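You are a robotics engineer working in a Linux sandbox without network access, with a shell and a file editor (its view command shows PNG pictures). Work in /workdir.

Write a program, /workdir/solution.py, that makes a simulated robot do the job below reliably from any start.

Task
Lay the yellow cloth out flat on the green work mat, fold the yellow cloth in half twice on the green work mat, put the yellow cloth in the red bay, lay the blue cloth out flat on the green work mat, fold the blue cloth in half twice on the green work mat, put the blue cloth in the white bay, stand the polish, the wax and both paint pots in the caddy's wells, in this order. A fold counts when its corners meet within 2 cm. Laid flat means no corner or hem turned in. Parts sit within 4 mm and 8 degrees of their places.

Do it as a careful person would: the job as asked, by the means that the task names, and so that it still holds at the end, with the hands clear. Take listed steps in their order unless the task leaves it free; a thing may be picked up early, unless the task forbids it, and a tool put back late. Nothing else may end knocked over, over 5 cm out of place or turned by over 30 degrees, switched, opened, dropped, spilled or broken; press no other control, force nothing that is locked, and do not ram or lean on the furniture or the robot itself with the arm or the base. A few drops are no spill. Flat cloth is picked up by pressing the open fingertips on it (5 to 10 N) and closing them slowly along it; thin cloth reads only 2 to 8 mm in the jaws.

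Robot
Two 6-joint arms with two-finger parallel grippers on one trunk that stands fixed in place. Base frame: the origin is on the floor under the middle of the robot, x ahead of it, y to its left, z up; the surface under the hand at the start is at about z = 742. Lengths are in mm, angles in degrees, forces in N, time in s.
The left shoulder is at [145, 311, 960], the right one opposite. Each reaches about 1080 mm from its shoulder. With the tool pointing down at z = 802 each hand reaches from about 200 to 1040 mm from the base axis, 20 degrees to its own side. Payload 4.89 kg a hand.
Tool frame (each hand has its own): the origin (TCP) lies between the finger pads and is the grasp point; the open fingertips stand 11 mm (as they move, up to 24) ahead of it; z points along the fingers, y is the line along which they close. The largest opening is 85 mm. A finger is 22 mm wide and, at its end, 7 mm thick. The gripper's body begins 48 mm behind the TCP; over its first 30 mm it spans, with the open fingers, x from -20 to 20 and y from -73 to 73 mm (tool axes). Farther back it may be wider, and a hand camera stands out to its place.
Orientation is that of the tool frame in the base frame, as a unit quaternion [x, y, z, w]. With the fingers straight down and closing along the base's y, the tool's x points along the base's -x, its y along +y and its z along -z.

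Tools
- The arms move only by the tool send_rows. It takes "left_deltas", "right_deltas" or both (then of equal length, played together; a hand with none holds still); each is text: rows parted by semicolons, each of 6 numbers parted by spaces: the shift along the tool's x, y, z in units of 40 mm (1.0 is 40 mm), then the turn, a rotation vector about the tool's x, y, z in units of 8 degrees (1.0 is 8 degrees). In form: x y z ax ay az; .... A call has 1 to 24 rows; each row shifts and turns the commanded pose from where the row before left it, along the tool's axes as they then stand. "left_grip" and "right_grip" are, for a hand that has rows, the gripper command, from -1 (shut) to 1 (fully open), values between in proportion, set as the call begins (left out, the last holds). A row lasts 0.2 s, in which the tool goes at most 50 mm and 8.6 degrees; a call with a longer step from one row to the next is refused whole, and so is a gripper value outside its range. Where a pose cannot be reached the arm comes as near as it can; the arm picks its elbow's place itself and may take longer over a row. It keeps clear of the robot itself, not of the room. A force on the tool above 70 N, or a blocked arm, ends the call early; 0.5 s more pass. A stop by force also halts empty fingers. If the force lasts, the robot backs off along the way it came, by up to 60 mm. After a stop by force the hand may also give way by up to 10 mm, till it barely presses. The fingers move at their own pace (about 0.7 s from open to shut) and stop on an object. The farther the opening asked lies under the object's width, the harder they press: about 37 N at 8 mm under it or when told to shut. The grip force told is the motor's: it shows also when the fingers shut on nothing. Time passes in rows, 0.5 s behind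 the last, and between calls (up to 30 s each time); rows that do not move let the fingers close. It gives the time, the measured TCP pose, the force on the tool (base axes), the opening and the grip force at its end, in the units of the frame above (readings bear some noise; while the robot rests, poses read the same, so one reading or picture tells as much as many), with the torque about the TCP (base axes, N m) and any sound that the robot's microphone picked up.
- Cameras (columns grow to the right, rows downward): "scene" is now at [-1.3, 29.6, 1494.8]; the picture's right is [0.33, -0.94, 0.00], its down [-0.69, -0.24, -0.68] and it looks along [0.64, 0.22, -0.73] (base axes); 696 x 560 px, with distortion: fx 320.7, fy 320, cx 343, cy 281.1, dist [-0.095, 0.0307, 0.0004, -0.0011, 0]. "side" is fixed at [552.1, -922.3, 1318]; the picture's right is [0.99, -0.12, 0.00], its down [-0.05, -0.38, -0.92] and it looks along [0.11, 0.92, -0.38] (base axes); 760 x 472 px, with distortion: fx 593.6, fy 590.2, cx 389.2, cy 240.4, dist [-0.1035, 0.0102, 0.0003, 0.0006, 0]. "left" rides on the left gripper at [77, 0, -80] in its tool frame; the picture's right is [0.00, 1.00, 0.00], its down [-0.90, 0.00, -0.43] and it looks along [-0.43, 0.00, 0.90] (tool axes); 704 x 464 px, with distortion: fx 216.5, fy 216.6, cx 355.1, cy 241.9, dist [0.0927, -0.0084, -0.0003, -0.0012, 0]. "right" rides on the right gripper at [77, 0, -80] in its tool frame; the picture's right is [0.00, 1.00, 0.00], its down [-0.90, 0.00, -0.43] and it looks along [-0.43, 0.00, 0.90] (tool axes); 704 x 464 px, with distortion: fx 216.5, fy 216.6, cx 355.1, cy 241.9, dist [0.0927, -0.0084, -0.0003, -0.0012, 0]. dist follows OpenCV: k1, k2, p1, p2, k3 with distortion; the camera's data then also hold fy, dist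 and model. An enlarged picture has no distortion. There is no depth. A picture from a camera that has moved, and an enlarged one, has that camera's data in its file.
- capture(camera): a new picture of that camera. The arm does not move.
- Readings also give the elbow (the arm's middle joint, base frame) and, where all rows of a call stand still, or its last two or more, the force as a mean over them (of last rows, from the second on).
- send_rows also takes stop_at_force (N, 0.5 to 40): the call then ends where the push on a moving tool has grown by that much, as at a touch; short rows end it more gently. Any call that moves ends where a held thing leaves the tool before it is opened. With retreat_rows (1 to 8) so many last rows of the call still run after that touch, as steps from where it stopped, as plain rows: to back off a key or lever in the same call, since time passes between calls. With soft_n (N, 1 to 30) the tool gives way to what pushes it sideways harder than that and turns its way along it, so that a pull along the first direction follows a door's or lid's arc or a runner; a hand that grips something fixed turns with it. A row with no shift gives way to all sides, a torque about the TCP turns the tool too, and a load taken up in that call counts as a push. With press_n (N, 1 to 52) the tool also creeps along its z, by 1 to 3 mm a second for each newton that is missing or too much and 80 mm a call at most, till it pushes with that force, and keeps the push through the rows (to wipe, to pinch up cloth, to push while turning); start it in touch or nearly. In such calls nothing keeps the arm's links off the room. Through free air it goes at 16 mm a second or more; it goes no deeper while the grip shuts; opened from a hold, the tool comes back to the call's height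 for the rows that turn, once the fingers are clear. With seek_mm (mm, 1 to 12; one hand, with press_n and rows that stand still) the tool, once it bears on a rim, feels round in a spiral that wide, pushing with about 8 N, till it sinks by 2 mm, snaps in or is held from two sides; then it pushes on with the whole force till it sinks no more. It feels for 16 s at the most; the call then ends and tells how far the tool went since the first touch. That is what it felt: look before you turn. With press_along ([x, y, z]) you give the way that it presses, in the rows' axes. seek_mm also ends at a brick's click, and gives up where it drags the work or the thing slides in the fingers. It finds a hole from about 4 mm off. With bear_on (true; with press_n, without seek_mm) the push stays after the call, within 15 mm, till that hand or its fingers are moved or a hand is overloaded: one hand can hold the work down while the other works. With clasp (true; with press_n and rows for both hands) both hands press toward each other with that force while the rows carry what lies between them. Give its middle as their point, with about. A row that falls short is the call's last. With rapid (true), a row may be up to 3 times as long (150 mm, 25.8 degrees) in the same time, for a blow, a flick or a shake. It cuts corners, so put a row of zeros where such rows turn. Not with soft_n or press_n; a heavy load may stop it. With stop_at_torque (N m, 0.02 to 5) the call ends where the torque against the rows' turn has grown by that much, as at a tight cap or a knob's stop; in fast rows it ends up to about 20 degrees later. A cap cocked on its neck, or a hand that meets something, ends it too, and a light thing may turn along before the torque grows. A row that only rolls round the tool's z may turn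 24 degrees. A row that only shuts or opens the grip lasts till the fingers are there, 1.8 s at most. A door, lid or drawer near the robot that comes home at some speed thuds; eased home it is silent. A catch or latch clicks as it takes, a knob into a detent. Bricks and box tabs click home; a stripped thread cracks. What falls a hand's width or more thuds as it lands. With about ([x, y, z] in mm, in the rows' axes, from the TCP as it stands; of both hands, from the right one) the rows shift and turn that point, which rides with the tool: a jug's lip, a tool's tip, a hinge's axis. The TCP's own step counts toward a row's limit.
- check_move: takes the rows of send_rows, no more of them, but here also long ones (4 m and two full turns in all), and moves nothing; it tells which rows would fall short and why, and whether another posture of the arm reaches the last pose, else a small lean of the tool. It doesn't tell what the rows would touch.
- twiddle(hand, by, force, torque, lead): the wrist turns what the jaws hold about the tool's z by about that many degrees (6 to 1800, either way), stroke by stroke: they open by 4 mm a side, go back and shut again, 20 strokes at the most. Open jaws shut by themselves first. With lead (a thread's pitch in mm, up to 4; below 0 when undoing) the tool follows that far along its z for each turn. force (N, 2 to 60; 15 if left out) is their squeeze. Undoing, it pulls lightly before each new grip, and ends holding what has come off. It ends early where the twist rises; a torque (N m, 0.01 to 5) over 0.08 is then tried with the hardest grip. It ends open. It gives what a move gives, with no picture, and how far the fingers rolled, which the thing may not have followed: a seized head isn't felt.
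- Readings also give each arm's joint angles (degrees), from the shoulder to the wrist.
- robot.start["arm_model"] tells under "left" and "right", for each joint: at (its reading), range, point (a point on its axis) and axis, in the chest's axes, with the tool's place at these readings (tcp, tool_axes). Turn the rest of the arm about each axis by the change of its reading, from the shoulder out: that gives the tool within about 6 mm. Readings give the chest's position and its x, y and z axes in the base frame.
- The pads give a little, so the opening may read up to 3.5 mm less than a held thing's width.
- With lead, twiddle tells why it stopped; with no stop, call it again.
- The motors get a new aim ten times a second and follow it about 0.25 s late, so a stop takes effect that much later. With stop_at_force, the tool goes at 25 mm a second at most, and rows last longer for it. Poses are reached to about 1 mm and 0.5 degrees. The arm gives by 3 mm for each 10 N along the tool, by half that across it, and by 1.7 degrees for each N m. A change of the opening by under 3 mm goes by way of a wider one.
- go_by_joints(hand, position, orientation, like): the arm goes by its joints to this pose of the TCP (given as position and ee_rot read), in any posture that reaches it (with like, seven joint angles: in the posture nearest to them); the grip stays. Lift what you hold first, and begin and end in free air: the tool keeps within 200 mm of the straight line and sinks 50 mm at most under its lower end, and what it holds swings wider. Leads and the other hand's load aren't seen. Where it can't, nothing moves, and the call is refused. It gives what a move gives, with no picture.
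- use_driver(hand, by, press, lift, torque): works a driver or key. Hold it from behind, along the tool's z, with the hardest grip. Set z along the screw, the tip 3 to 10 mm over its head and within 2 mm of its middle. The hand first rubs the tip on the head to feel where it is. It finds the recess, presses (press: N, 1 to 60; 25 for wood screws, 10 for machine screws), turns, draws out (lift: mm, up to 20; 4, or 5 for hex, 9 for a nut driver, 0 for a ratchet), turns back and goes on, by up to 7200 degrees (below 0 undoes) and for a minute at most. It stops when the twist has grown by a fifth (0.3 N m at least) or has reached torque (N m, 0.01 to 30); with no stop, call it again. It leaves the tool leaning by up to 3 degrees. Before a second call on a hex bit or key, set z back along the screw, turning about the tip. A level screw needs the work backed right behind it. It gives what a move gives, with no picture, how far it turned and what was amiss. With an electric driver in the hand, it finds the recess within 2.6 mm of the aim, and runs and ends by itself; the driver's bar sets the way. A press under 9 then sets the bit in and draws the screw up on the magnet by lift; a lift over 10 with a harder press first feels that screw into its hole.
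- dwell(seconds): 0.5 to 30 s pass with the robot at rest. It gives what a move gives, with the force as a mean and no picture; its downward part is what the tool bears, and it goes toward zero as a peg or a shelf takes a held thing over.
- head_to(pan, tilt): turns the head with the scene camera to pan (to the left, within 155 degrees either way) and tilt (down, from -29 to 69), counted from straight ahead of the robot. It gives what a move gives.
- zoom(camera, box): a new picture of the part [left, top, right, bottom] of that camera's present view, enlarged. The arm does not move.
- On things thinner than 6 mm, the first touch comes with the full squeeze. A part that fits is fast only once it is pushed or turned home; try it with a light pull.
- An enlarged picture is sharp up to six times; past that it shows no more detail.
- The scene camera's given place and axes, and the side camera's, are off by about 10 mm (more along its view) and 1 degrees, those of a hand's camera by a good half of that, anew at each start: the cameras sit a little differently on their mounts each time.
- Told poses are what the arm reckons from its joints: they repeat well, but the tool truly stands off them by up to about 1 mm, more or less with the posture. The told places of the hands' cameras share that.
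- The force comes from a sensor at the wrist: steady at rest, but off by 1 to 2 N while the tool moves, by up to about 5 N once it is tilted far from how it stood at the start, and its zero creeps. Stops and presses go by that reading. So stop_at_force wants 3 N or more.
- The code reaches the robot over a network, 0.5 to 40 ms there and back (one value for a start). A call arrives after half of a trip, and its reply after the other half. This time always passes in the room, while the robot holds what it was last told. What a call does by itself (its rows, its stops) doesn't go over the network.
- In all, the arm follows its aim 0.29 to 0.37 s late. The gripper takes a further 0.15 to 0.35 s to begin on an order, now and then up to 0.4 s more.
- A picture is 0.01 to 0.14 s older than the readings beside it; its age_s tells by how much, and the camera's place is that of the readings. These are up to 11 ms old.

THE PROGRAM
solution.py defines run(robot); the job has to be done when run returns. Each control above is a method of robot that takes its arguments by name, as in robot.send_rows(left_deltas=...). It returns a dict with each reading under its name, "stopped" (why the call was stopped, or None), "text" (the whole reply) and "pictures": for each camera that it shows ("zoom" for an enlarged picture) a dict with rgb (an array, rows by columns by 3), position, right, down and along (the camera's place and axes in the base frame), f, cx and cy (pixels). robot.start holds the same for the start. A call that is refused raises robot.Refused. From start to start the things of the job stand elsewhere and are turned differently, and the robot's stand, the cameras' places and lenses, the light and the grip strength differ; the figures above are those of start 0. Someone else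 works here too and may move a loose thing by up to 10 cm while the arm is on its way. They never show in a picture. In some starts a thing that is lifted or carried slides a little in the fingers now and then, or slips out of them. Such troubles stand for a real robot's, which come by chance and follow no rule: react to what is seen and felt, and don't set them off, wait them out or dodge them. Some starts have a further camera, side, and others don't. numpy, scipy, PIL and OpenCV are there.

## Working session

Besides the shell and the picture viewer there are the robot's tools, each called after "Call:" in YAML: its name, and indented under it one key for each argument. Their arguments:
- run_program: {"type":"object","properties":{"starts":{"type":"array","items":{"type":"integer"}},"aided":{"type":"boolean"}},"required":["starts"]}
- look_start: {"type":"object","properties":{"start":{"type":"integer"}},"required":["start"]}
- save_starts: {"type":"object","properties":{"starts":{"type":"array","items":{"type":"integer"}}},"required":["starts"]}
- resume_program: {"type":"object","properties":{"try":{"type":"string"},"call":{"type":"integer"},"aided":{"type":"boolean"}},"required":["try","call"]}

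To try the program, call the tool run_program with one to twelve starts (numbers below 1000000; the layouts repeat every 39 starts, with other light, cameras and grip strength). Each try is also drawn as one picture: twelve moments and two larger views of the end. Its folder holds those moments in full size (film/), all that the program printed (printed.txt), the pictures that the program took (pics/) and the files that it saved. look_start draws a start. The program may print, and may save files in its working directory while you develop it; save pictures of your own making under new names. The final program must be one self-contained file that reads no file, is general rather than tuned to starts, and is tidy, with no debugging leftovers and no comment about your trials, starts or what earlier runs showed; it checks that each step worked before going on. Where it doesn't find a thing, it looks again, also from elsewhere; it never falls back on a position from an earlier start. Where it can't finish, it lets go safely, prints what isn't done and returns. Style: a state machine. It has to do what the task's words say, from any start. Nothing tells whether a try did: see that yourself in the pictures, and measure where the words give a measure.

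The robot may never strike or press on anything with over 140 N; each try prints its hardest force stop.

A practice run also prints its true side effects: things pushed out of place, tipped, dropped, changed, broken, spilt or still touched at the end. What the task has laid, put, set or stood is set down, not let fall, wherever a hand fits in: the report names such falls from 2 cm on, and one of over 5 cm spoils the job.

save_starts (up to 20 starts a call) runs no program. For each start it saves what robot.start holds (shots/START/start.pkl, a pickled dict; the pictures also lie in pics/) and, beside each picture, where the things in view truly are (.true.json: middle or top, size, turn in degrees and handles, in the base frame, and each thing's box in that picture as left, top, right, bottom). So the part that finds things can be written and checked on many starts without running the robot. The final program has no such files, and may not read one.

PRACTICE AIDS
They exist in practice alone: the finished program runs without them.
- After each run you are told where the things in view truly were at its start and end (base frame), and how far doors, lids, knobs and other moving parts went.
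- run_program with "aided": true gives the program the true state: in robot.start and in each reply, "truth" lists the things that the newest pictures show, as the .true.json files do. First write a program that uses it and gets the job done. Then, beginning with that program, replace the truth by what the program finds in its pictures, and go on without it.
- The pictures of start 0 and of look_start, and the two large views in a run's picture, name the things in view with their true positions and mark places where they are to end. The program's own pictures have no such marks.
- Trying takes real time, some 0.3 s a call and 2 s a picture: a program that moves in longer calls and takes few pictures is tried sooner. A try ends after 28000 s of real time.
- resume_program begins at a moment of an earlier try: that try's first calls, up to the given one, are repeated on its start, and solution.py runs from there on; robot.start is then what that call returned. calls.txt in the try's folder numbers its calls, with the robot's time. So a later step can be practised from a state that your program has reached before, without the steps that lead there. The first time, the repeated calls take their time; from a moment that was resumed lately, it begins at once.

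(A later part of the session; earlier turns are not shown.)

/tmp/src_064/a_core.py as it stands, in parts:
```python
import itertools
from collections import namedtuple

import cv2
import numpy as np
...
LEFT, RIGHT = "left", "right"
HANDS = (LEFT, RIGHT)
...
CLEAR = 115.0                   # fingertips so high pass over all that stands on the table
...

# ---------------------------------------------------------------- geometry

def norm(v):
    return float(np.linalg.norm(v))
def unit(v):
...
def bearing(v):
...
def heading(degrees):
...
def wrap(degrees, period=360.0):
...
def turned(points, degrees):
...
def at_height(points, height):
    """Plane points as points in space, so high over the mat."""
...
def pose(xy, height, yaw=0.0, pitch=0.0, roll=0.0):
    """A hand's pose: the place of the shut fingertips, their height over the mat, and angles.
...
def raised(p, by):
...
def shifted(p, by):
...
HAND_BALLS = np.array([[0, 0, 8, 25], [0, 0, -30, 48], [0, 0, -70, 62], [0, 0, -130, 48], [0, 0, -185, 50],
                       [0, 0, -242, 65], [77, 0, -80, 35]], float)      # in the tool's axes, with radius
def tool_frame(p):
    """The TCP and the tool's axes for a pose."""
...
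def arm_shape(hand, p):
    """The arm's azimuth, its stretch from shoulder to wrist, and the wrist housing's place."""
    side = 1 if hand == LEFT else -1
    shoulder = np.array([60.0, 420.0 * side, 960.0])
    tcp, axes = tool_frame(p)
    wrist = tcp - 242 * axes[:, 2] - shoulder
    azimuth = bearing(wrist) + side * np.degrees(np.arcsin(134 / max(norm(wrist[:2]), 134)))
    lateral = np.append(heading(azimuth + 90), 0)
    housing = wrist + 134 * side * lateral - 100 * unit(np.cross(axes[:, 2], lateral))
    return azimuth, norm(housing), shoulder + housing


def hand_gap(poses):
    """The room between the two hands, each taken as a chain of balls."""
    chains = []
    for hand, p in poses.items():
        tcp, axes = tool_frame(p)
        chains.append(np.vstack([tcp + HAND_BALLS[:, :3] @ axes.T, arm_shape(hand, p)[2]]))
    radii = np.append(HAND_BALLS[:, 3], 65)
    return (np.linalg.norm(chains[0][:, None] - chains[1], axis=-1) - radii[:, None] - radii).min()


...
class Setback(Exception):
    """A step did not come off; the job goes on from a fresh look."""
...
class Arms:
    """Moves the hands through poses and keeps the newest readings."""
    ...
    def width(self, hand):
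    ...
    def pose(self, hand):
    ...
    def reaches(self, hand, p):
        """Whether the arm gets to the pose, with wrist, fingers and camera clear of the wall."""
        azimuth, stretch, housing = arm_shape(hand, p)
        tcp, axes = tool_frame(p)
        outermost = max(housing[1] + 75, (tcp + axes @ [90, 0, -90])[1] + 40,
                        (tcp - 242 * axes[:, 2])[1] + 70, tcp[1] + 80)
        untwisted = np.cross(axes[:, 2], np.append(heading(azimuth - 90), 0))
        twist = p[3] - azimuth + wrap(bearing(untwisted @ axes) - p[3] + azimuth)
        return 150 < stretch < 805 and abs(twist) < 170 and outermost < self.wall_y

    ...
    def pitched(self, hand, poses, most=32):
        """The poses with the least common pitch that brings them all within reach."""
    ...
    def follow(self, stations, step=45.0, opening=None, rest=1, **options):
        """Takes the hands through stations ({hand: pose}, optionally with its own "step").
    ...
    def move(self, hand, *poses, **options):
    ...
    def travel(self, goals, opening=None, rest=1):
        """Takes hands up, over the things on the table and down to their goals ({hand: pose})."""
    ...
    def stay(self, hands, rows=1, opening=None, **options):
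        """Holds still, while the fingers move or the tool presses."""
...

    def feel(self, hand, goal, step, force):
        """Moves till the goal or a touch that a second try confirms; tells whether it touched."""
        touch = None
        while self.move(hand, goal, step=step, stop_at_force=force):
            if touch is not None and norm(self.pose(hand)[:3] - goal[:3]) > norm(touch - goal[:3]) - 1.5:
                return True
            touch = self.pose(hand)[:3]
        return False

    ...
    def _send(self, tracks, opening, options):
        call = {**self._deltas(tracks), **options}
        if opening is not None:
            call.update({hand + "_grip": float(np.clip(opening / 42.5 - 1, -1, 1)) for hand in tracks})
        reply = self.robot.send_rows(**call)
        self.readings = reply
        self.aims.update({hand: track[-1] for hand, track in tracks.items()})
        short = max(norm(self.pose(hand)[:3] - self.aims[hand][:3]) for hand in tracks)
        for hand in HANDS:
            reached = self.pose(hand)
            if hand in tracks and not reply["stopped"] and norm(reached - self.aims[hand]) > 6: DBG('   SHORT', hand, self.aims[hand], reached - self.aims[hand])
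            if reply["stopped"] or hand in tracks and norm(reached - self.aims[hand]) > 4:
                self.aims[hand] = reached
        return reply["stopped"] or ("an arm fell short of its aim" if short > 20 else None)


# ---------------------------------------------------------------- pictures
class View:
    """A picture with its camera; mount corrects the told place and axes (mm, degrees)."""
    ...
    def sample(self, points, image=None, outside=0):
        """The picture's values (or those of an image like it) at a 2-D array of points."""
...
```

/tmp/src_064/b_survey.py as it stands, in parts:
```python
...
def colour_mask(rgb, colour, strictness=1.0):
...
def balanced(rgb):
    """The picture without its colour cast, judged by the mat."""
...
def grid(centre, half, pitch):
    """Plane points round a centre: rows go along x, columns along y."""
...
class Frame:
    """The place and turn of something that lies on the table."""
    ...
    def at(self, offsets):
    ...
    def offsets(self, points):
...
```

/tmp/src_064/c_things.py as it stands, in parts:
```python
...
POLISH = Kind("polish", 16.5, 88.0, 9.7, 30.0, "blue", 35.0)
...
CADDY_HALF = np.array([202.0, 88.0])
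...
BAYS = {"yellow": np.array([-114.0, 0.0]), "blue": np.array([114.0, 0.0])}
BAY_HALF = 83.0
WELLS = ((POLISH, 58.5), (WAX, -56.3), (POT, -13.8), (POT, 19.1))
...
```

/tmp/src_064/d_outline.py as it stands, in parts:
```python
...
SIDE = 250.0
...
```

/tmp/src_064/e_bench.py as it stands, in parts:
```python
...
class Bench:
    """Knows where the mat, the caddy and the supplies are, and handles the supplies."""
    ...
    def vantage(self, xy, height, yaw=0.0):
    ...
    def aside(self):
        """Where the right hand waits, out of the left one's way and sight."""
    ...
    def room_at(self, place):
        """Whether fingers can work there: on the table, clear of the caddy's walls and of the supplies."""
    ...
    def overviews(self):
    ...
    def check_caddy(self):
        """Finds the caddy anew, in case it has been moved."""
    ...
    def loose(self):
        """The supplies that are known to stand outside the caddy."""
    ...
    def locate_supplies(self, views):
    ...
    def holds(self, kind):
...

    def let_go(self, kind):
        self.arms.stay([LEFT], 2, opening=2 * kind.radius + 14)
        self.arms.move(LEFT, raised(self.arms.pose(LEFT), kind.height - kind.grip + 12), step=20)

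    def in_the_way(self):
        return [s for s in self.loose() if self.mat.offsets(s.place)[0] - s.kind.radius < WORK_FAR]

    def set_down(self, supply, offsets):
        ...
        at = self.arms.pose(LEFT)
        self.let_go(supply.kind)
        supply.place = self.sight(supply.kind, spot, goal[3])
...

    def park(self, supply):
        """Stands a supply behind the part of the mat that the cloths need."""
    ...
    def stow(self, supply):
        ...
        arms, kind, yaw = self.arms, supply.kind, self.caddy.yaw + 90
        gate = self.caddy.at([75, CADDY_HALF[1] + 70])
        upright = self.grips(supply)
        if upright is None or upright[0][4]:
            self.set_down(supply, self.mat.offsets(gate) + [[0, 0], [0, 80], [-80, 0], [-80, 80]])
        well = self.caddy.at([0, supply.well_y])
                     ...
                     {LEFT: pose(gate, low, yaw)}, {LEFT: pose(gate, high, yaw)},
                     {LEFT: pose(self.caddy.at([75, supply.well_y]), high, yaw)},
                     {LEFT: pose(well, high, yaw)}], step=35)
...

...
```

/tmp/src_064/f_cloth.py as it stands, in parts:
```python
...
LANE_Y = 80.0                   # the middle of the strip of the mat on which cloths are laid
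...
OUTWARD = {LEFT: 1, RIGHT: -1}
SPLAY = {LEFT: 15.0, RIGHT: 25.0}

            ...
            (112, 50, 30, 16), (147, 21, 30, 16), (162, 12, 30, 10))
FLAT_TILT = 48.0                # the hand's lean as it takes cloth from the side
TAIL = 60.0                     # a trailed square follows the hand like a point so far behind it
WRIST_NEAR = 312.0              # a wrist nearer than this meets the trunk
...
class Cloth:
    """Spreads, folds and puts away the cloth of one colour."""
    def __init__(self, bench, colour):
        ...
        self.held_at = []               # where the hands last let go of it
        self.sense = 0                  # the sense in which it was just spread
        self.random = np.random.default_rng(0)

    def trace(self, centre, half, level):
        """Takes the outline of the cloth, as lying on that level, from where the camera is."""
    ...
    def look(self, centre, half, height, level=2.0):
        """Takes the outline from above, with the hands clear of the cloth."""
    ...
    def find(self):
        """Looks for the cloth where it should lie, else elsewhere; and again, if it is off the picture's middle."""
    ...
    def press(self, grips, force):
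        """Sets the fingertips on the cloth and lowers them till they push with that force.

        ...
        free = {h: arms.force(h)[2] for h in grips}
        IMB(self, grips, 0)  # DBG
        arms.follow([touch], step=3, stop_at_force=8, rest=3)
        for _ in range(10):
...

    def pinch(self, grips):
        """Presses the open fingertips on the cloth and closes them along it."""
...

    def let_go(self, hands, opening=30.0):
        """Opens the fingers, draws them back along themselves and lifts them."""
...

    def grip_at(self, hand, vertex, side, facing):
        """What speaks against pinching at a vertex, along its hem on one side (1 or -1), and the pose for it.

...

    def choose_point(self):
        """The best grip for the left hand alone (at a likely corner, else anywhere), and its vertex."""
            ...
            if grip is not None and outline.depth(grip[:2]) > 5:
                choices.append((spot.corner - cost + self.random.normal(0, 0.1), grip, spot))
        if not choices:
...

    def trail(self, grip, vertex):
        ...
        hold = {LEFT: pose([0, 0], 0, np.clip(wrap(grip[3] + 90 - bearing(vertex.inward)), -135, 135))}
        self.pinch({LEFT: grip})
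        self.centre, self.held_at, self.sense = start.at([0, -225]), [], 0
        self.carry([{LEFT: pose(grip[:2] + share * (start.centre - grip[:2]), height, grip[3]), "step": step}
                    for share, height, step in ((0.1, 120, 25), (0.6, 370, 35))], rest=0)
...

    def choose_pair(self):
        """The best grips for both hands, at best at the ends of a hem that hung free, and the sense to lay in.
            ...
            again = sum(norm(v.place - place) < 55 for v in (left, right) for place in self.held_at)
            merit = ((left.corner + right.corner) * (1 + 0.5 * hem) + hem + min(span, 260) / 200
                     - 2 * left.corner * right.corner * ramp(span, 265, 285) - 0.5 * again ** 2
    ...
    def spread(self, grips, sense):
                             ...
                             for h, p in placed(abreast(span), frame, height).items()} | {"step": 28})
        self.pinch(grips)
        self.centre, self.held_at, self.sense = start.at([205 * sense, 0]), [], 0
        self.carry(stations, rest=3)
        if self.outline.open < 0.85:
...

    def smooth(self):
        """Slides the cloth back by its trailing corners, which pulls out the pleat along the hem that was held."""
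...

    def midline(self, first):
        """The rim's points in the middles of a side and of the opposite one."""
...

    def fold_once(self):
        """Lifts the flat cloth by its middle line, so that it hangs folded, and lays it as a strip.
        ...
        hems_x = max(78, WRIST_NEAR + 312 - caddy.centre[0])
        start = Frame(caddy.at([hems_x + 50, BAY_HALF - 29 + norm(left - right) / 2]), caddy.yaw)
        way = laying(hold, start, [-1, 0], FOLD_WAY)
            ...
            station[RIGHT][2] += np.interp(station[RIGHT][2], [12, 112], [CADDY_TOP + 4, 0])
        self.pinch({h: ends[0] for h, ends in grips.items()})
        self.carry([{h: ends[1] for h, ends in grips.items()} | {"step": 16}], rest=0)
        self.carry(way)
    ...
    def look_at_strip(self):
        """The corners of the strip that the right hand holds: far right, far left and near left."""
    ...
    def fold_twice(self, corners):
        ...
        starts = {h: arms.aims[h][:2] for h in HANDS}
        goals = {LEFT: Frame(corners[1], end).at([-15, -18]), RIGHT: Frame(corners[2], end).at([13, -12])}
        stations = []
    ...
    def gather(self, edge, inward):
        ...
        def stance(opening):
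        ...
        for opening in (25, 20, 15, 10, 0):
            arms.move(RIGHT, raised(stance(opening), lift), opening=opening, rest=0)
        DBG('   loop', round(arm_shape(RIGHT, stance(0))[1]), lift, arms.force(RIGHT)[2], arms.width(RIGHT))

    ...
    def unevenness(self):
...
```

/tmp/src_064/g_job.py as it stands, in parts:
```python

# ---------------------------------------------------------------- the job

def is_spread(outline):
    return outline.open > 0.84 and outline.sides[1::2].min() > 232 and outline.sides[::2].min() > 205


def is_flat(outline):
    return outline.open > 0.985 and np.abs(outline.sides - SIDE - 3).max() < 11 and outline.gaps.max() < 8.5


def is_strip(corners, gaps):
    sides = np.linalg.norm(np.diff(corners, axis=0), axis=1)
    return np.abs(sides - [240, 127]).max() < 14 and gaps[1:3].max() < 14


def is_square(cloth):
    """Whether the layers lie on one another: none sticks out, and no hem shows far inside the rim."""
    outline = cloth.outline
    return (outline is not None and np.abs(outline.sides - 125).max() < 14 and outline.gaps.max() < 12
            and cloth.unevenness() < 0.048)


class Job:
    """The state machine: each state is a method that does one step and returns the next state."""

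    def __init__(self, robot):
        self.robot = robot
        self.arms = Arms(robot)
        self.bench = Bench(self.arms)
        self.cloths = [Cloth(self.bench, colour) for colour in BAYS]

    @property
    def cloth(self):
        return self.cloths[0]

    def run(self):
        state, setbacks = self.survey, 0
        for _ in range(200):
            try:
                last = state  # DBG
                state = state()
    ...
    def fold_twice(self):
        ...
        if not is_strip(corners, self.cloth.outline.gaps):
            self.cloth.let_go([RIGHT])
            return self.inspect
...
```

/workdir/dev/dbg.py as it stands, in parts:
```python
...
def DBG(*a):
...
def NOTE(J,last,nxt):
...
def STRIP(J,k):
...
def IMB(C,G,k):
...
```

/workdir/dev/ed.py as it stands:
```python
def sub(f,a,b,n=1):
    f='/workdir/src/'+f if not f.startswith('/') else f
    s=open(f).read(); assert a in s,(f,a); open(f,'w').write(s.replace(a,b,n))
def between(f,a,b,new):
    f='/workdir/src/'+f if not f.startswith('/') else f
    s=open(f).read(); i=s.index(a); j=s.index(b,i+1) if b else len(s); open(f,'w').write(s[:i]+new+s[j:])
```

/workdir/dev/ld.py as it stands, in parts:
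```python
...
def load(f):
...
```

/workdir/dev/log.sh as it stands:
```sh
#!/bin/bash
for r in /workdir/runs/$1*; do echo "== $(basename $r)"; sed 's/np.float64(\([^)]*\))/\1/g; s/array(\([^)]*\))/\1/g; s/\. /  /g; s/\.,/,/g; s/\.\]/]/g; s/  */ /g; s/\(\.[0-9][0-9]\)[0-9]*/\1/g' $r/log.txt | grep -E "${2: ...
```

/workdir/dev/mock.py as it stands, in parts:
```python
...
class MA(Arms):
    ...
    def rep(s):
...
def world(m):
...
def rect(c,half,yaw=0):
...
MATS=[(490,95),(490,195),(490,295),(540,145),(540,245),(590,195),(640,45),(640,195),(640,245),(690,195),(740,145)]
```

```bash
cd /workdir; grep -c "robot's body" runs/0[56]*/log.txt | grep -v ':0'; cat > /tmp/ed1.py <<'EOF'
exec(open('/workdir/dev/ed.py').read())
sub('a_core.py','from collections import namedtuple\n','from collections import namedtuple\nfrom contextlib import suppress\n')
sub('a_core.py','''    """The arm's azimuth, its stretch from shoulder to wrist, and the wrist housing's place."""''','''    """The arm's azimuth, its stretch from shoulder to wrist, and the wrist housing's outer and inner end."""''')
sub('a_core.py','return azimuth, norm(housing), shoulder + housing','return azimuth, norm(housing), shoulder + housing, shoulder + housing - 134 * side * lateral')
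sub('a_core.py','arm_shape(hand, p)[2]]))\n    radii = np.append(HAND_BALLS[:, 3], 65)','*arm_shape(hand, p)[2:]]))\n    radii = np.append(HAND_BALLS[:, 3], [65, 55])')
sub('a_core.py','azimuth, stretch, housing = arm_shape(hand, p)','azimuth, stretch, housing, _ = arm_shape(hand, p)')
between('a_core.py','        short = max(norm(self.pose','\n\n# ------','''        short = max(norm(self.pose(hand)[:3] - self.aims[hand][:3]) for hand in tracks)
        for hand in HANDS:
            reached = self.pose(hand)
            if hand in tracks and not reply["stopped"] and norm(reached - self.aims[hand]) > 7: DBG('   SHORT', hand, self.aims[hand], reached - self.aims[hand])
            give = 1.5 if f"{hand} hand out of reach" in reply["text"] else 12
            if reply["stopped"] and hand in tracks or norm(reached - self.aims[hand]) > give:
                self.aims[hand] = reached
        return reply["stopped"] or ("an arm fell short of its aim" if short > 20 else None)
''')
EOF
python3 /tmp/ed1.py; grep -n -i "commanded" -r runs/01*/printed.txt | head -3; grep -h -A3 "held thing left" runs/064_start5/trace.txt | cut -c1-190 | head -12; grep -B1 -A3 "joint . at its end" runs/0[56]*/log.txt | cut -c1-250
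```

```text
runs/052_start10/log.txt:13
runs/052_start22/log.txt:10
runs/052_start31/log.txt:3
runs/011_start18/printed.txt:1:stow stopped in row 4 (left hand): it sank and bears again, or is held from two sides; the commanded pose is now the measured one
runs/011_start18/printed.txt:2:stow stopped in row 4 (left hand): it sank and bears again, or is held from two sides; the commanded pose is now the measured one
runs/011_start31/printed.txt:1:stow stopped in row 4 (left hand): it sank and bears again, or is held from two sides; the commanded pose is now the measured one
249 522.4 l 10 [  -0.8   -0.2 -150.6] {} -> [601.  440.5  30.5] F [0.2, 0.7, 1.0] m - w 0.0 stopped in row 4 (left hand): the held thing left the tool; 
249 522.4 r 10 [   0.     0.  -153.7] {} -> [582.  211.5  30. ] F [0.3, -0.1, 0.1] m - w 2.5 stopped in row 4 (left hand): the held thing left the tool; 
250 523.6 l 3 [ -2.3 -29.9   5.5] {} -> [570.8 440.   24.7] F [0.2, 0.5, 1.0] m - w 0.0 
250 523.6 r 3 [ -2.1 -29.9   5. ] {} -> [551.1 211.8  25.1] F [0.0, -0.2, 1.5] m - w 2.5 
251 525.5 l 3 [0. 0. 0.] {'left_grip': -0.48235294117647054} -> [570.8 440.   24.7] F [-0.1, 0.2, 0.5] m 0.46 w 22.1 
--
324 678.6 r 1 [0.  1.7 0.2] {'right_grip': -0.7647058823529411} -> [564.6 255.9   1.3] F [0.0, 0.8, 3.3] m - w 9.5 stopped in row 1 (right hand): the held thing left the tool;
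325 680.5 l 3 [0. 0. 0.] {'left_grip': 0.2164705882352942} -> [501.  472.8 200.4] F [0.0, 0.5, 0.5] m 0.17 w 51.5 
326 682.0 l 4 [  0.1   0.  -55. ] {} -> [501.3 473.1 255.7] F [0.2, -0.3, -0.3] m - w 51.5 
327 683.8 r 3 [0. 0. 0.] {'right_grip': -0.2447058823529411} -> [564.6 256.3   1.8] F [-0.3, 0.3, 3.9] m 3.44 w 31.6 
runs/052_start37/log.txt-[500 1049s]   e [-0.3 -0.1] [15. 16.]
runs/052_start37/log.txt:[509 1069s]       TEXT ['left hand out of reach, approached as far as the arm can: row 3 (row 3: joint 3 at its end (1 is at the shoulder); short by 11.0 mm and 0.0 degrees)']
runs/052_start37/log.txt-[509 1069s]    SHORT left [ 751.5 -103.3   60.    90.     0.     0. ] [73.9 12.   0.3 -0.1  0.  -0.2]
runs/052_start37/log.txt-[512 1075s]   ins [-0.3 -1.4 16.6 -0.1 -0.2 -0.1] [0.1 0.  1.2]
runs/052_start37/log.txt-[516 1080s]   ins [ 0.6 -2.1 16.7  0.2 -0.   0. ] [0.8 0.5 1.8]
```

```bash
cd /workdir; dev/log.sh 052_start37 '' 230 | tail -32; python3 - <<'EOF'
import pickle,glob
for f in sorted(glob.glob('/workdir/runs/052_start37/c*.pkl'))[::4]:
    d=pickle.load(open(f,'rb')); r=d['readings']; print(f[-14:],r['left_joint angles'],r['right_joint angles'])
s=pickle.load(open(glob.glob('/workdir/shots/*/start.pkl')[0],'rb'))
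m=s['arm_model']['left']; print([j['range'] for j in m['joints']] if 'joints' in m else m)
EOF
```

```text
[432 903s] shut ('l', 500, 0, 1.3, 6.96, 2.5) ('r', 708, 0, 1.4, 5.2, 1.7)
[440 922s] strip [ 81 54 81 304 -44 308] [250 126] [12 7 2] T [ 7 17] [ 78 65 7 76 64 24 79 292 3 78 299 1]
[444 934s] flat -200 66 71 1.7 17
[453 957s] B check_square > put_away 0.26 [129 124 122 123] [2 2 3 0] T 0.25 [14 23 5 25 22 24]
[456 965s] loop 1.7
[462 981s] B check_bay > check_bay 0.27 [132 150 145 123] [ 5 2 33 0] T 0.27 [36 27 5 34 29 28]
[462 981s] bay ([-69.1, -63 ], [69.6, 79.7])
[473 1000s] e [-0.3 0.1] [30 20]
[484 1025s] ins [ 0.6 0.1 0.2 0.2 -0 -0.2] [0.1 0.2 0.3]
[488 1030s] seen [-0.4 -1 ]
[488 1030s] stow [True, False, False, False]
[500 1049s] e [-0.3 -0.1] [15 16]
[509 1069s] TEXT ['left hand out of reach, approached as far as the arm can: row 3 (row 3: joint 3 at its end (1 is at the shoulder); short by 11.0 mm and 0.0 degrees)']
[509 1069s] SHORT left [ 751.5 -103.3 60 90 0 0 ] [73.9 12 0.3 -0.1 0 -0.2]
[512 1075s] ins [-0.3 -1.4 16.6 -0.1 -0.2 -0.1] [0.1 0 1.2]
[516 1080s] ins [ 0.6 -2.1 16.7 0.2 -0 0 ] [0.8 0.5 1.8]
[519 1085s] ins [ 0.6 1.6 0.7 0.2 -0.1 -0.1] [ 1.5 -2.3 2.1]
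[523 1089s] seen [-0.7 0.8]
[523 1089s] stow [True, True, False, False]
[535 1108s] e [-0.5 -0.1] [ 0 12]
[546 1128s] ins [-0.3 0.2 14.9 -0.1 -0.2 -0 ] [0.2 0.1 1.3]
[551 1135s] ins [ 0.5 -1.7 1.2 0 -0.2 0 ] [4 3.4 2.2]
[555 1140s] seen [-0.9 -1.1]
[555 1140s] stow [True, True, True, False]
[566 1159s] e [ 0.2 -0.2] [-60 16]
[578 1185s] ins [-0.9 -0.5 14.9 -0 -0.2 0.4] [ 0.3 -0.1 2.3]
[582 1190s] ins [-0.7 -2 15 -0.1 0.3 0 ] [0.4 0.2 1.7]
[586 1195s] ins [ 0.1 1.6 14.8 0.5 -0.2 0 ] [ 0.7 -0.3 1.3]
[589 1200s] ins [ 1.5 -1.4 0.2 -0 -0.1 -0.1] [-0.1 0.5 0.6]
[593 1205s] seen [-0.1 -1.2]
[593 1205s] stow [True, True, True, True]
[593 1205s] stow [True, True, True, True]
c0000_left.pkl [-31.6, -6.7, 0.0, 117.6, 110.9, 90.0, -31.6] [19.2, 25.8, 0.0, 79.5, 105.2, 89.9, 19.2]
c0001_left.pkl [-31.6, -6.7, 0.0, 117.6, 110.9, 90.0, -31.6] [19.2, 25.8, 0.0, 79.5, 105.2, 89.9, 19.2]
c0008_left.pkl [-0.3, 47.4, 0.0, 45.4, 92.8, 89.9, -0.4] [-19.6, -20.5, 0.0, 133.0, 112.6, 90.2, -79.6]
c0023_zoom.pkl [2.0, 64.1, 0.0, 29.0, 113.2, 90.5, -56.4] [-19.7, -20.5, 0.0, 133.0, 112.6, 90.2, -79.6]
c0045_zoom.pkl [6.7, 68.6, 0.0, 25.9, 110.6, 89.9, 6.5] [-19.6, -20.5, 0.0, 133.0, 112.6, 90.2, -79.6]
c0073_zoom.pkl [3.3, 34.8, 0.0, 50.9, 85.7, 89.9, 3.2] [1.5, -10.9, 0.0, 126.5, 115.7, 90.0, -48.7]
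c0115_zoom.pkl [5.3, 25.2, 0.0, 66.0, 91.5, 90.2, 5.0] [1.7, -11.0, 0.0, 126.4, 115.5, 90.3, -48.5]
c0141_zoom.pkl [8.3, 58.3, 0.0, 25.1, 83.3, 90.0, 8.4] [30.8, 51.7, 0.0, 93.4, 185.7, 111.2, 112.9]
c0165_zoom.pkl [-13.0, 55.0, 0.0, 31.1, 89.9, 89.9, -13.1] [1.6, -10.8, 0.0, 126.5, 115.8, 90.0, -48.4]
c0227_zoom.pkl [3.4, 34.6, 0.0, 51.4, 86.2, 90.3, 3.7] [1.3, -11.1, 0.0, 126.6, 115.8, 90.0, -48.7]
c0256_zoom.pkl [3.3, 34.7, 0.0, 51.1, 85.8, 90.1, 3.4] [1.4, -11.1, 0.0, 127.2, 116.3, 89.6, -48.3]
c0274_zoom.pkl [3.3, 34.8, 0.0, 51.0, 85.8, 89.9, 3.3] [1.4, -10.7, 0.0, 126.7, 116.2, 89.9, -49.0]
c0302_zoom.pkl [3.3, 34.8, 0.0, 51.0, 85.8, 90.0, 3.3] [1.6, -10.8, 0.0, 126.4, 115.5, 90.1, -48.3]
c0316_zoom.pkl [3.2, 34.9, 0.0, 50.8, 85.6, 89.9, 3.2] [1.6, -10.8, 0.0, 126.3, 115.3, 89.9, -48.0]
c0346_zoom.pkl [3.5, 35.5, 0.0, 49.8, 84.9, 90.3, 3.8] [1.5, -10.7, 0.0, 126.5, 115.8, 89.9, -48.6]
c0375_zoom.pkl [5.7, 25.0, 0.0, 66.1, 91.2, 90.0, 5.4] [1.5, -10.8, 0.0, 126.7, 116.1, 89.9, -49.1]
c0383_zoom.pkl [5.6, 25.1, 0.0, 66.0, 91.2, 90.0, 5.4] [1.5, -10.8, 0.0, 126.7, 116.1, 89.9, -49.1]
c0412_zoom.pkl [4.9, 25.3, 0.0, 65.6, 90.8, 90.1, 4.9] [1.7, -10.9, 0.0, 126.8, 115.7, 89.8, -47.9]
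c0440_zoom.pkl [8.4, 57.9, 0.0, 26.1, 84.1, 90.3, 8.2] [30.9, 51.8, 0.0, 93.4, 185.8, 111.3, 112.7]
c0464_zoom.pkl [2.0, 64.5, 0.0, 28.3, 112.9, 90.1, 30.5] [1.6, -10.6, 0.0, 126.3, 115.6, 89.9, -48.4]
c0488_zoom.pkl [20.9, 46.1, 0.0, 54.8, 101.0, 90.1, 111.0] [1.5, -10.7, 0.0, 126.3, 115.5, 89.9, -48.4]
c0504_zoom.pkl [12.6, 52.3, 0.0, 51.8, 104.0, 90.2, -32.5] [1.5, -10.7, 0.0, 126.3, 115.5, 89.9, -48.4]
c0537_zoom.pkl [25.7, 55.6, 0.0, 48.1, 103.7, 90.0, 115.6] [1.5, -10.7, 0.0, 126.3, 115.5, 89.9, -48.4]
c0566_zoom.pkl [12.5, 52.1, 0.0, 51.8, 103.5, 89.6, -47.4] [1.5, -10.8, 0.0, 126.3, 115.5, 89.9, -48.4]
{'at': [-39.27, -22.22, 0.0, 122.01, 99.78, 90.01, -39.33], 'range': [[-170.0, 170.0], [-95.0, 112.0], [0.0, 0.0], [2.0, 164.0], [-66.0, 273.0], [-170.0, 170.0], [-175.0, 175.0]], 'point': [[60.0, 420.0, 0.0], [147.3, 313.2, 0.0], [147.3, 313.2, 0.0], [-60.0, 312.8, 393.4], [239.1, 557.4, 326.8], [319.4, 459.0, 326.8], [396.8, 522.3, 226.8]], 'axis': [[0.0, 0.0, -1.0], [-0.633, 0.7742, 0.0], [0.0, 0.0, 0.0], [-0.633, 0.7742, 0.0], [0.633, -0.7742, 0.0], [0.7742, 0.633, -0.0001], [0.0002, -0.0001, 1.0]], 'slides': [False, False, False, False, False, False, False], 'tcp': [396.8, 522.3, 84.8], 'tool_axes': [[-1.0, 0.001, 0.0002], [0.001, 1.0, 0.0001], [-0.0002, 0.0001, -1.0]]}
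```

```bash
cd /workdir; cat > /tmp/ed2.py <<'EOF'
exec(open('/workdir/dev/ed.py').read())
sub('a_core.py','''            give = 1.5 if f"{hand} hand out of reach" in reply["text"] else 12
            if reply["stopped"] and hand in tracks or norm(reached - self.aims[hand]) > give:''','''            if reply["stopped"] or norm(reached - self.aims[hand]) > 3.5 + 0.6 * norm(self.force(hand)):''')
sub('e_bench.py','''        gate = self.caddy.at([75, CADDY_HALF[1] + 70])
''','''        lane = 75 if arms.reaches(LEFT, pose(self.caddy.at([90, supply.well_y]), 50, yaw)) else -75
        gate = self.caddy.at([lane, CADDY_HALF[1] + 70])
''')
sub('e_bench.py','[[0, 0], [0, 80], [-80, 0], [-80, 80]]','[[0, 0], [0, 80], [-lane, 0], [-lane, 80]]')
sub('e_bench.py','self.caddy.at([75, supply.well_y]), high','self.caddy.at([lane, supply.well_y]), high')

F='f_cloth.py'
sub(F,'''        self.sense = 0                  # the sense in which it was just spread
''','''        self.sense = 0                  # the sense in which it was just spread
        self.folded = False             # whether a fold has brought its corners to the far side
        self.lifts = self.touch_ups = self.near_misses = self.folds = 0
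''')
between(F,'    def pinch(self, grips):','    def let_go','''    def pinch(self, grips, opening=PINCH):
        """Presses the open fingertips on the cloth under them and closes them along it."""
        arms = self.arms
        for force in (5.5, 8.0):
            self.press(grips, force)
            arms.stay(list(grips), opening=0)
            DBG('   shut', *[(h[0], round(arm_shape(h, p)[1]), round(p[4]), round(arms.pose(h)[2], 1), arms.force(h)[2], arms.width(h)) for h, p in grips.items()])
            grips = {h: p for h, p in grips.items() if arms.width(h) < 1.8}
            if not grips:
                return
            arms.follow([{h: raised(p, 25) for h, p in grips.items()}], step=8, opening=opening, rest=0)
        raise Setback("the fingers missed the cloth")

    def pick_up(self, grips, destination):
        """Pinches the cloth in order to lay it anew."""
        self.lifts += 1
        self.arms.travel({h: raised(p, 55) for h, p in grips.items()}, PINCH, rest=0)
        self.pinch(grips)
        self.centre, self.held_at, self.sense, self.folded, self.touch_ups = destination, [], 0, False, 0

''')
sub(F,"        IMB(self, grips, 0)  # DBG\n","")
sub(F,'SPLAY = {','PINCH = 30.0                    # the fingers\' opening before a pinch\nSPLAY = {')
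sub(F,'''        self.pinch({LEFT: grip})
        self.centre, self.held_at, self.sense = start.at([0, -225]), [], 0
''','''        self.pick_up({LEFT: grip}, start.at([0, -225]))
''')
sub(F,'''        self.pinch(grips)
        self.centre, self.held_at, self.sense = start.at([205 * sense, 0]), [], 0
''','''        self.pick_up(grips, start.at([205 * sense, 0]))
''')
sub(F,'''    def choose_point(self):''','''    def promise(self, vertex):
        """How likely a vertex is to be one of the cloth's own corners."""
        x, y = self.outline.frame.offsets(vertex.place)
        return vertex.corner + self.folded * (0.6 * np.sign(x) + 0.3 * np.sign(y))

    def choose_point(self):''')
sub(F,'choices.append((spot.corner - cost','choices.append((self.promise(spot) - cost')
sub(F,'merit = ((left.corner + right.corner) * (1','merit = ((self.promise(left) + self.promise(right)) * (1')
between(F,'    def smooth(self):','    def midline','''    def touch(self, places, force, yaws=()):
        """Sets the shut fingertips on the cloth at places ({hand: place}), within reach of a short slide."""
        grips = {}
        for hand, place in places.items():
            p = pose(place, 0, dict(yaws).get(hand, -90 * OUTWARD[hand]))
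            beyond = shifted(p, 40 * unit(place - self.outline.frame.centre))
            grips[hand] = (self.arms.pitched(hand, [p, raised(beyond, 40)]) or [None])[0]
        if (any(p is None or not self.bench.room_at(p[:2]) for p in grips.values())
                or len(grips) > 1 and hand_gap(grips) < 10):
            raise Setback(f"a corner of the {self.colour} cloth is out of reach")
        self.arms.travel({h: raised(p, 40) for h, p in grips.items()}, 0, rest=0)
        self.press(grips, force)

    def slide(self, shifts):
        """Slides the fingertips with the cloth under them ({hand: shift}), and lifts them."""
        ends = {h: shifted(self.arms.aims[h], by) for h, by in shifts.items()}
        self.arms.follow([ends | {"step": 7}, {h: raised(p, 30) for h, p in ends.items()}], step=15, rest=0)

    def inside(self, corner):
        """A place just inside the corner of that number, and past its tip if that is turned in."""
        place, gap = self.outline.corners[corner], self.outline.gaps[corner]
        return place + (24 + 2.2 * gap * (gap > 7)) * unit(self.outline.corners.mean(axis=0) - place)

    def smooth(self):
        """Slides the cloth back by its trailing corners, which pulls out the pleat along the hem that was held."""
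        back, corners = -60 * self.sense * heading(self.bench.mat.yaw), (3, 0) if self.sense > 0 else (2, 1)
        self.centre, self.sense = self.outline.frame.centre + back, 0
        self.touch({h: self.inside(i) for h, i in zip(HANDS, corners)}, 3.0)
        self.slide(dict.fromkeys(HANDS, back))

    def stretch(self):
        """Draws the ends of the shorter diagonal apart, which pulls out wrinkles."""
        corners = self.outline.corners
        left, right = min((2, 0), (3, 1), key=lambda ends: norm(corners[ends[0]] - corners[ends[1]]))
        diagonal = corners[left] - corners[right]
        lack = np.clip(1.45 * SIDE - norm(diagonal), 6, 50)
        self.touch({LEFT: self.inside(left), RIGHT: self.inside(right)}, 3.0)
        self.slide({h: OUTWARD[h] * lack / 2 * unit(diagonal) for h in HANDS})

    def turn_out(self):
        """Strokes a turned-in corner outward, just above the cloth, while the other hand holds that down."""
        arms, outline = self.arms, self.outline
        index = outline.gaps.argmax()
        corner, gap = outline.corners[index], max(outline.gaps[index], 11)
        inward = unit(outline.frame.centre - corner)
        hand, helper = HANDS if index > 1 else HANDS[::-1]
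        yaw = wrap(bearing(inward) + 90 + 60 * OUTWARD[hand], 180) - 60 * OUTWARD[hand]
        self.touch({hand: corner + (2 * gap + 18) * inward, helper: corner + 260 * inward}, 2.5, {hand: yaw})
        skim = raised(arms.aims[hand], arms.pose(hand)[2] + 0.7 - arms.aims[hand][2])
        end = np.r_[corner + (gap - 4) * inward, skim[2:]]
        arms.follow([{hand: skim, helper: raised(arms.aims[helper], -1)}, {hand: end}, {hand: raised(end, 24)}], step=3)
        self.slide(dict.fromkeys(HANDS, (0, 0)))

''')
sub(F,'''    def fold_once(self):''','''    def overweight(self, hand):
        """How much farther the cloth reaches to one side of the fingers than to the other."""
        view = View(self.arms.robot.capture(camera=hand)["pictures"][hand])
        p = self.arms.pose(hand)
        band = view.sample(at_height(Frame(p[:2], p[3]).at(grid([0, 0], (20, 150), 1.0)), 2), balanced(view.rgb))
        along = np.flatnonzero(colour_mask(band, self.colour, 0.7).sum(axis=0) > 8) - 150
        DBG('    along', hand[0], along[[0, -1]] if len(along) else None)
        return along[0] + along[-1] if len(along) else np.inf

    def fold_once(self):''')
sub(F,'BAY_HALF - 29 + norm','BAY_HALF - OVERHANG + norm')
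sub(F,'FLAT_TILT = ','OVERHANG = 21.0                 # so far cloth juts out over a rim without drooping\nFLAT_TILT = ')
sub(F,'''        self.pinch({h: ends[0] for h, ends in grips.items()})
''','''        arms.travel({h: raised(ends[0], 14) for h, ends in grips.items()}, 36)
        before = np.array([self.overweight(h) for h in HANDS])
        if np.abs(before).max() > 30:
            raise Setback(f"the {self.colour} cloth is no longer where it was")
        self.pinch({h: ends[0] for h, ends in grips.items()}, 36)
        after = np.array([self.overweight(h) for h in HANDS])
        DBG('   overweight', before, after - before)
        if np.abs(after - before).max() > 12:
            raise Setback(f"the fingers took the {self.colour} cloth off its middle")
        self.centre, self.folded = start.at([-110, 0]), True
''')
sub(F,'''        goals = {LEFT: Frame(corners[1], end).at([-15, -18]), RIGHT: Frame(corners[2], end).at([13, -12])}''',
'''        goals = dict(zip(HANDS, Frame(corners[1], end).at([[-15, -15], [-114, -12]])))''')
sub(F,'''            arms.move(RIGHT, raised(stance(opening), lift), opening=opening, rest=0)
''','''            with suppress(Slipped):
                arms.move(RIGHT, raised(stance(opening), lift), opening=opening, rest=0)
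''')
open('/workdir/src/g_job.py','w').write('''

# ---------------------------------------------------------------- the job

MOST_STEPS, MOST_SETBACKS, MOST_LIFTS, MOST_FOLDS = 500, 30, 40, 5


def is_spread(outline):
    """Whether the cloth lies open and four-sided, if perhaps with pleats or a corner turned in."""
    filled = outline.open * SIDE ** 2 / max(cv2.contourArea(outline.corners.astype(np.float32)), 1)
    return (outline.open > 0.76 and filled > 0.94 and outline.gaps.max() < 26
            and outline.sides[1::2].min() > 230 and outline.sides[::2].min() > 185)


def is_taut(outline):
    return outline.open > 0.985 and np.abs(outline.sides - SIDE - 4).max() < 10.5


def is_strip(corners, gaps):
    sides = np.linalg.norm(np.diff(corners, axis=0), axis=1)
    return (np.abs(sides - [240, 125]) < [14, 18]).all() and gaps[1:3].max() < 14


def is_square(cloth):
    """Whether the layers lie on one another: none sticks out, and no hem shows far inside the rim."""
    outline = cloth.outline
    return (outline is not None and np.abs(outline.sides - 125).max() < 14 and outline.gaps[:3].max() < 12
            and cloth.unevenness() < 0.048)


class Job:
    """The state machine: each state is a method that does one step and returns the next state."""

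    def __init__(self, robot):
        self.robot = robot
        self.arms = Arms(robot)
        self.bench = Bench(self.arms)
        self.cloths = [Cloth(self.bench, colour) for colour in BAYS]
        self.flaws = []

    @property
    def cloth(self):
        return self.cloths[0]

    def run(self):
        state, setbacks = self.survey, 0
        for _ in range(MOST_STEPS):
            try:
                last = state  # DBG
                state = state()
                if NOTE(self, last, state): return  # DBG
            except (Setback, self.robot.Refused) as trouble:
                DBG('SETBACK', state.__name__, str(trouble)[:90], *[(self.arms.pose(h).round(), self.arms.width(h)) for h in HANDS])
                setbacks += 1
                state = self.recover
            if state is None or setbacks > MOST_SETBACKS:
                break
        self.finish()

    def survey(self):
        self.bench.survey()
        return self.clear_mat

    def clear_mat(self):
        bench = self.bench
        if any(s.place is None for s in bench.supplies):
            bench.locate_supplies(bench.overviews())
        if not bench.in_the_way():
            return self.inspect
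        bench.park(min(bench.in_the_way(), key=lambda s: (s.kind is not POLISH, -s.place[0])))
        return self.clear_mat

    def inspect(self):
        """Looks at the cloth and picks the step that brings it nearer to lying flat."""
        cloth = self.cloth
        outline = cloth.find()
        cloth.centre = outline.frame.centre
        x, y = self.bench.mat.offsets(cloth.centre)
        if is_spread(outline) and abs(x) < 100 and abs(y - LANE_Y) < 50 and abs(outline.frame.yaw) < 20:
            if is_taut(outline) and outline.gaps.max() < 8.5:
                return self.fold_once
            if cloth.sense:
                return self.smooth
            cloth.touch_ups += 1
            if cloth.touch_ups <= 3:
                return self.turn_out if is_taut(outline) else self.stretch
            cloth.near_misses += 1
            if cloth.near_misses > 4 and is_taut(outline):
                self.flaws.append(f"a corner of the {cloth.colour} cloth stayed turned in")
                return self.fold_once
        elif is_spread(outline) and cloth.sense:
            return self.smooth
        if cloth.lifts > MOST_LIFTS:
            return None
        return self.trail if y > 280 else self.spread

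    def trail(self):
        self.cloth.trail(*self.cloth.choose_point())
        return self.inspect

    def spread(self):
        """Lays the cloth out with both hands; a corner that stays turned under is brought to the top."""
        cloth, choice = self.cloth, self.cloth.choose_pair()
        if choice is None:
            return self.trail
        turn_over = cloth.touch_ups > 3 and cloth.outline.gaps.max() >= 8.5
        cloth.spread(choice[0], -choice[1] if turn_over else choice[1])
        return self.inspect

    def smooth(self):
        self.cloth.smooth()
        return self.inspect

    def stretch(self):
        self.cloth.stretch()
        return self.inspect

    def turn_out(self):
        self.cloth.turn_out()
        return self.inspect

    def fold_once(self):
        self.cloth.touch_ups = 0
        self.bench.check_caddy()
        self.cloth.fold_once()
        return self.fold_twice

    def fold_twice(self):
        cloth = self.cloth
        cloth.folds += 1
        corners = cloth.look_at_strip()
        STRIP(self, corners)  # DBG
        if not is_strip(corners, cloth.outline.gaps) and cloth.folds < MOST_FOLDS:
            cloth.let_go([RIGHT])
            return self.inspect
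        cloth.fold_twice(corners)
        return self.check_square

    def check_square(self):
        cloth = self.cloth
        cloth.centre = np.mean([self.arms.pose(h)[:2] for h in HANDS], axis=0) + [10, -55]
        if cloth.look(cloth.centre, 130, 200, 6) is None or cloth.outline.open > 0.35:
            return self.inspect
        return self.put_away if is_square(cloth) or cloth.folds >= MOST_FOLDS else self.trail

    def put_away(self):
        self.cloth.put_away()
        return self.check_bay

    def check_bay(self):
        cloth, bay = self.cloth, self.cloth.bay()
        outline = cloth.look(bay.centre, 120, 200, 10)
        NOTE(self, self.check_bay, self.check_bay); DBG('   bay', outline and (bay.offsets(outline.rim).min(0), bay.offsets(outline.rim).max(0)))  # DBG
        if outline is None or np.abs(bay.offsets(outline.rim)).max() > BAY_HALF + 5:
            return self.inspect
        if not is_square(cloth):
            if cloth.folds < MOST_FOLDS:
                return self.trail
            self.flaws.append(f"the corners of the {cloth.colour} cloth may not meet within 2 cm")
        self.cloths.pop(0)
        return self.inspect if self.cloths else self.stow

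    def stow(self):
        bench = self.bench
        supply = next((s for s in bench.supplies if not s.stowed), None)
        if supply is None:
            return None
        if supply.place is None:
            bench.locate_supplies(bench.overviews())
        if supply.place is None:
            raise Setback(f"the {supply.kind.name} is not to be seen")
        bench.stow(supply)
        return self.stow

    def recover(self):
        if self.bench.caddy is None:
            return self.survey
        self.release()
        return self.clear_mat if self.cloths else self.stow

    def release(self):
        """Sets down what the hands hold, lets go of it, and parts the hands."""
        arms, mat = self.arms, self.bench.mat
        shut = {h: arms.pose(h) for h in HANDS if arms.width(h) < 15}
        if any(arms.width(h) > 0.5 and p[2] > 40 for h, p in shut.items()):
            room = min(min(mat.offsets(p[:2])[0] + 150, p[2]) for p in shut.values())
            with suppress(Setback):
                arms.follow([{h: np.r_[p[:2] - turned([max(room, 0), 0], mat.yaw), 30, p[3:]]
                              for h, p in shut.items()}], step=20)
        self.bench.put_down()
        for hand in HANDS:
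            with suppress(Setback):
                if arms.width(hand) < 60:
                    arms.withdraw([hand], arms.width(hand) + 22)
        if hand_gap(arms.aims) < 30:
            arms.move(RIGHT, raised(shifted(arms.aims[RIGHT], [0, -140]), 60), step=20)

    def finish(self):
        """Takes the hands clear, and tells what is not done."""
        with suppress(Setback, self.robot.Refused):
            if self.bench.caddy is not None:
                self.release()
                self.arms.travel({LEFT: self.bench.vantage(self.bench.mat.at([-40, 200]), 220),
                                  RIGHT: self.bench.aside()}, 85)
        self.flaws += [f"the {cloth.colour} cloth is not folded and in its bay" for cloth in self.cloths]
        self.flaws += [f"the {s.kind.name} is not in its well" for s in self.bench.supplies if not s.stowed]
        DBG('END', self.flaws)
        print("Not done: " + "; ".join(dict.fromkeys(self.flaws)) if self.flaws else "Done.")
''')
between(F,'    def let_go(self, hands, opening=30.0):','    def grip_at','')
sub('a_core.py','''    def feel(self''','''    def withdraw(self, hands, opening=30.0):
        """Opens the fingers, draws them back along themselves and lifts them."""
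        self.stay(hands, 3, opening=opening)
        back = {h: self.aims[h] - np.r_[tool_frame(self.aims[h])[1][:, 2] * 30, 0, 0, 0] for h in hands}
        self.follow([back, {h: raised(p, 25) for h, p in back.items()}], step=15, rest=0)

    def feel(self''')
sub(F,'self.let_go(','self.arms.withdraw(',9)
sub('g_job.py','cloth.let_go([RIGHT])','self.arms.withdraw([RIGHT])')
B='e_bench.py'
sub(B,'''    def in_the_way(self):''','''    def put_down(self):
        """Stands a supply that is still in the fingers on a free part of the mat."""
        kind = next((kind for kind, _ in WELLS if self.holds(kind)), None)
        if kind is None or self.arms.readings["left_grip_force"] < 3:
            return
        held = self.arms.aims[LEFT]
        spot = max(self.mat.at(grid([-40, 40], 80, 80).reshape(-1, 2)),
                   key=lambda p: min([norm(s.place - p) for s in self.loose()] + [100]) - 0.01 * norm(p - held[:2]))
        goal = pose(spot, kind.grip - 12, *held[3:])
        self.arms.travel({LEFT: raised(goal, CLEAR)})
        self.arms.move(LEFT, raised(goal, 30), step=20)
        self.arms.feel(LEFT, goal, 2, 4)
        self.let_go(kind)
        for supply in self.supplies:
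            supply.place = None

    def in_the_way(self):''')
EOF
python3 /tmp/ed2.py; echo "TMAX=1300" > /tmp/opt.py; dev/mk.sh dev/main.py /tmp/opt.py; cat > /tmp/t1.py <<'EOF'
exec(open('/workdir/dev/mock.py').read())
print('deadlock',hand_gap({LEFT:pose([725,375],11,-157),RIGHT:pose([529,336],11,16)}))
Cloth.overweight=lambda s,h:0
for m in MATS:
    A,B=world(m); C=Cloth(B,'yellow'); out=[]
    def T(n,f):
        A.aims={LEFT:pose([m[0],m[1]+100],300),RIGHT:B.aside()}; A.rec=[]
        try:
            f(); r=A.rep()
            if '[0, 0]' not in r or int(r.split()[2])<25: out.append(f'{n}: {r}')
        except Setback as e: out.append(f'{n}: SET')
    for x in (-60,50):
      C.outline=rect(B.mat.at([x,80]),np.array([127,127]))
      for i in range(4):
        C.outline.gaps=np.eye(4)[i]*12; T(f'{x} hook{i}',C.turn_out)
      C.outline.gaps*=0
      for i in (0,1):
        C.outline.corners[i]+=[1-2*i,2+4*i]; T(f'{x} str{i}',C.stretch)
    for s in (1,-1):
        far=min(np.clip(790-m[0],140,205),200); near=max(WRIST_NEAR+45-m[0],-230)
        C.outline=rect(B.mat.at([near+205 if s>0 else far-205,80]),np.array([112,127])); C.sense=s; T(f'smooth{s}',C.smooth)
    C.outline=rect(B.mat.at([0,80]),np.array([127,127]))
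    def f():
        C.fold_once(); hx=max(78,WRIST_NEAR+312-B.caddy.centre[0]); A.travel({LEFT:B.vantage(A.aims[RIGHT][:2]+[160,145],220)}); C.fold_twice(B.caddy.at([[hx,66],[hx,313],[hx-127,313]]))
    T('fold',f)
    print(m,*out,sep='\n    ')
EOF
python3 /tmp/t1.py
```

```text
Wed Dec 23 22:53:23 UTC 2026
deadlock -19.779175539388177
(490, 95)
    fold: n204 gap 14 bad [0, 0] st [732, 650] wx 301
(490, 195)
    -60 hook3: n59 gap 89 bad [15, 0] st [461, 676] wx 433
    fold: n182 gap 17 bad [0, 0] st [722, 707] wx 301
(490, 295)
    -60 hook0: n50 gap 14 bad [0, 0] st [453, 658] wx 309
    -60 hook2: n50 gap 11 bad [0, 0] st [455, 710] wx 373
    -60 hook3: SET
    50 hook0: n50 gap 20 bad [0, 0] st [460, 704] wx 419
    50 hook2: n50 gap 16 bad [0, 0] st [502, 758] wx 435
    50 hook3: n56 gap 88 bad [0, 10] st [455, 808] wx 439
    fold: n182 gap 17 bad [0, 0] st [654, 772] wx 301
(540, 145)
    fold: n180 gap 17 bad [0, 0] st [763, 683] wx 308
(540, 245)
    -60 hook2: n50 gap 20 bad [0, 0] st [496, 686] wx 423
    50 hook2: n50 gap 24 bad [0, 0] st [548, 742] wx 439
    fold: n180 gap 17 bad [0, 0] st [692, 744] wx 308
(590, 195)
    fold: n180 gap 17 bad [0, 0] st [764, 751] wx 358
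(640, 45)
    fold: n202 gap 17 bad [2, 0] st [806, 717] wx 408
(640, 195)
    fold: n202 gap 14 bad [0, 0] st [727, 791] wx 408
(640, 245)
    -60 hook2: n50 gap 24 bad [0, 0] st [576, 737] wx 438
    smooth-1: n36 gap 88 bad [0, 6] st [577, 826] wx 453
    fold: n180 gap 17 bad [0, 0] st [771, 800] wx 408
(690, 195)
    50 str1: SET
    smooth-1: n36 gap 88 bad [0, 6] st [624, 823] wx 456
    fold: n202 gap 14 bad [0, 0] st [764, 801] wx 445
(740, 145)
    50 hook3: SET
    50 str1: SET
    smooth-1: n37 gap 88 bad [0, 7] st [677, 833] wx 458
    fold: n202 gap 17 bad [7, 0] st [813, 798] wx 448
```

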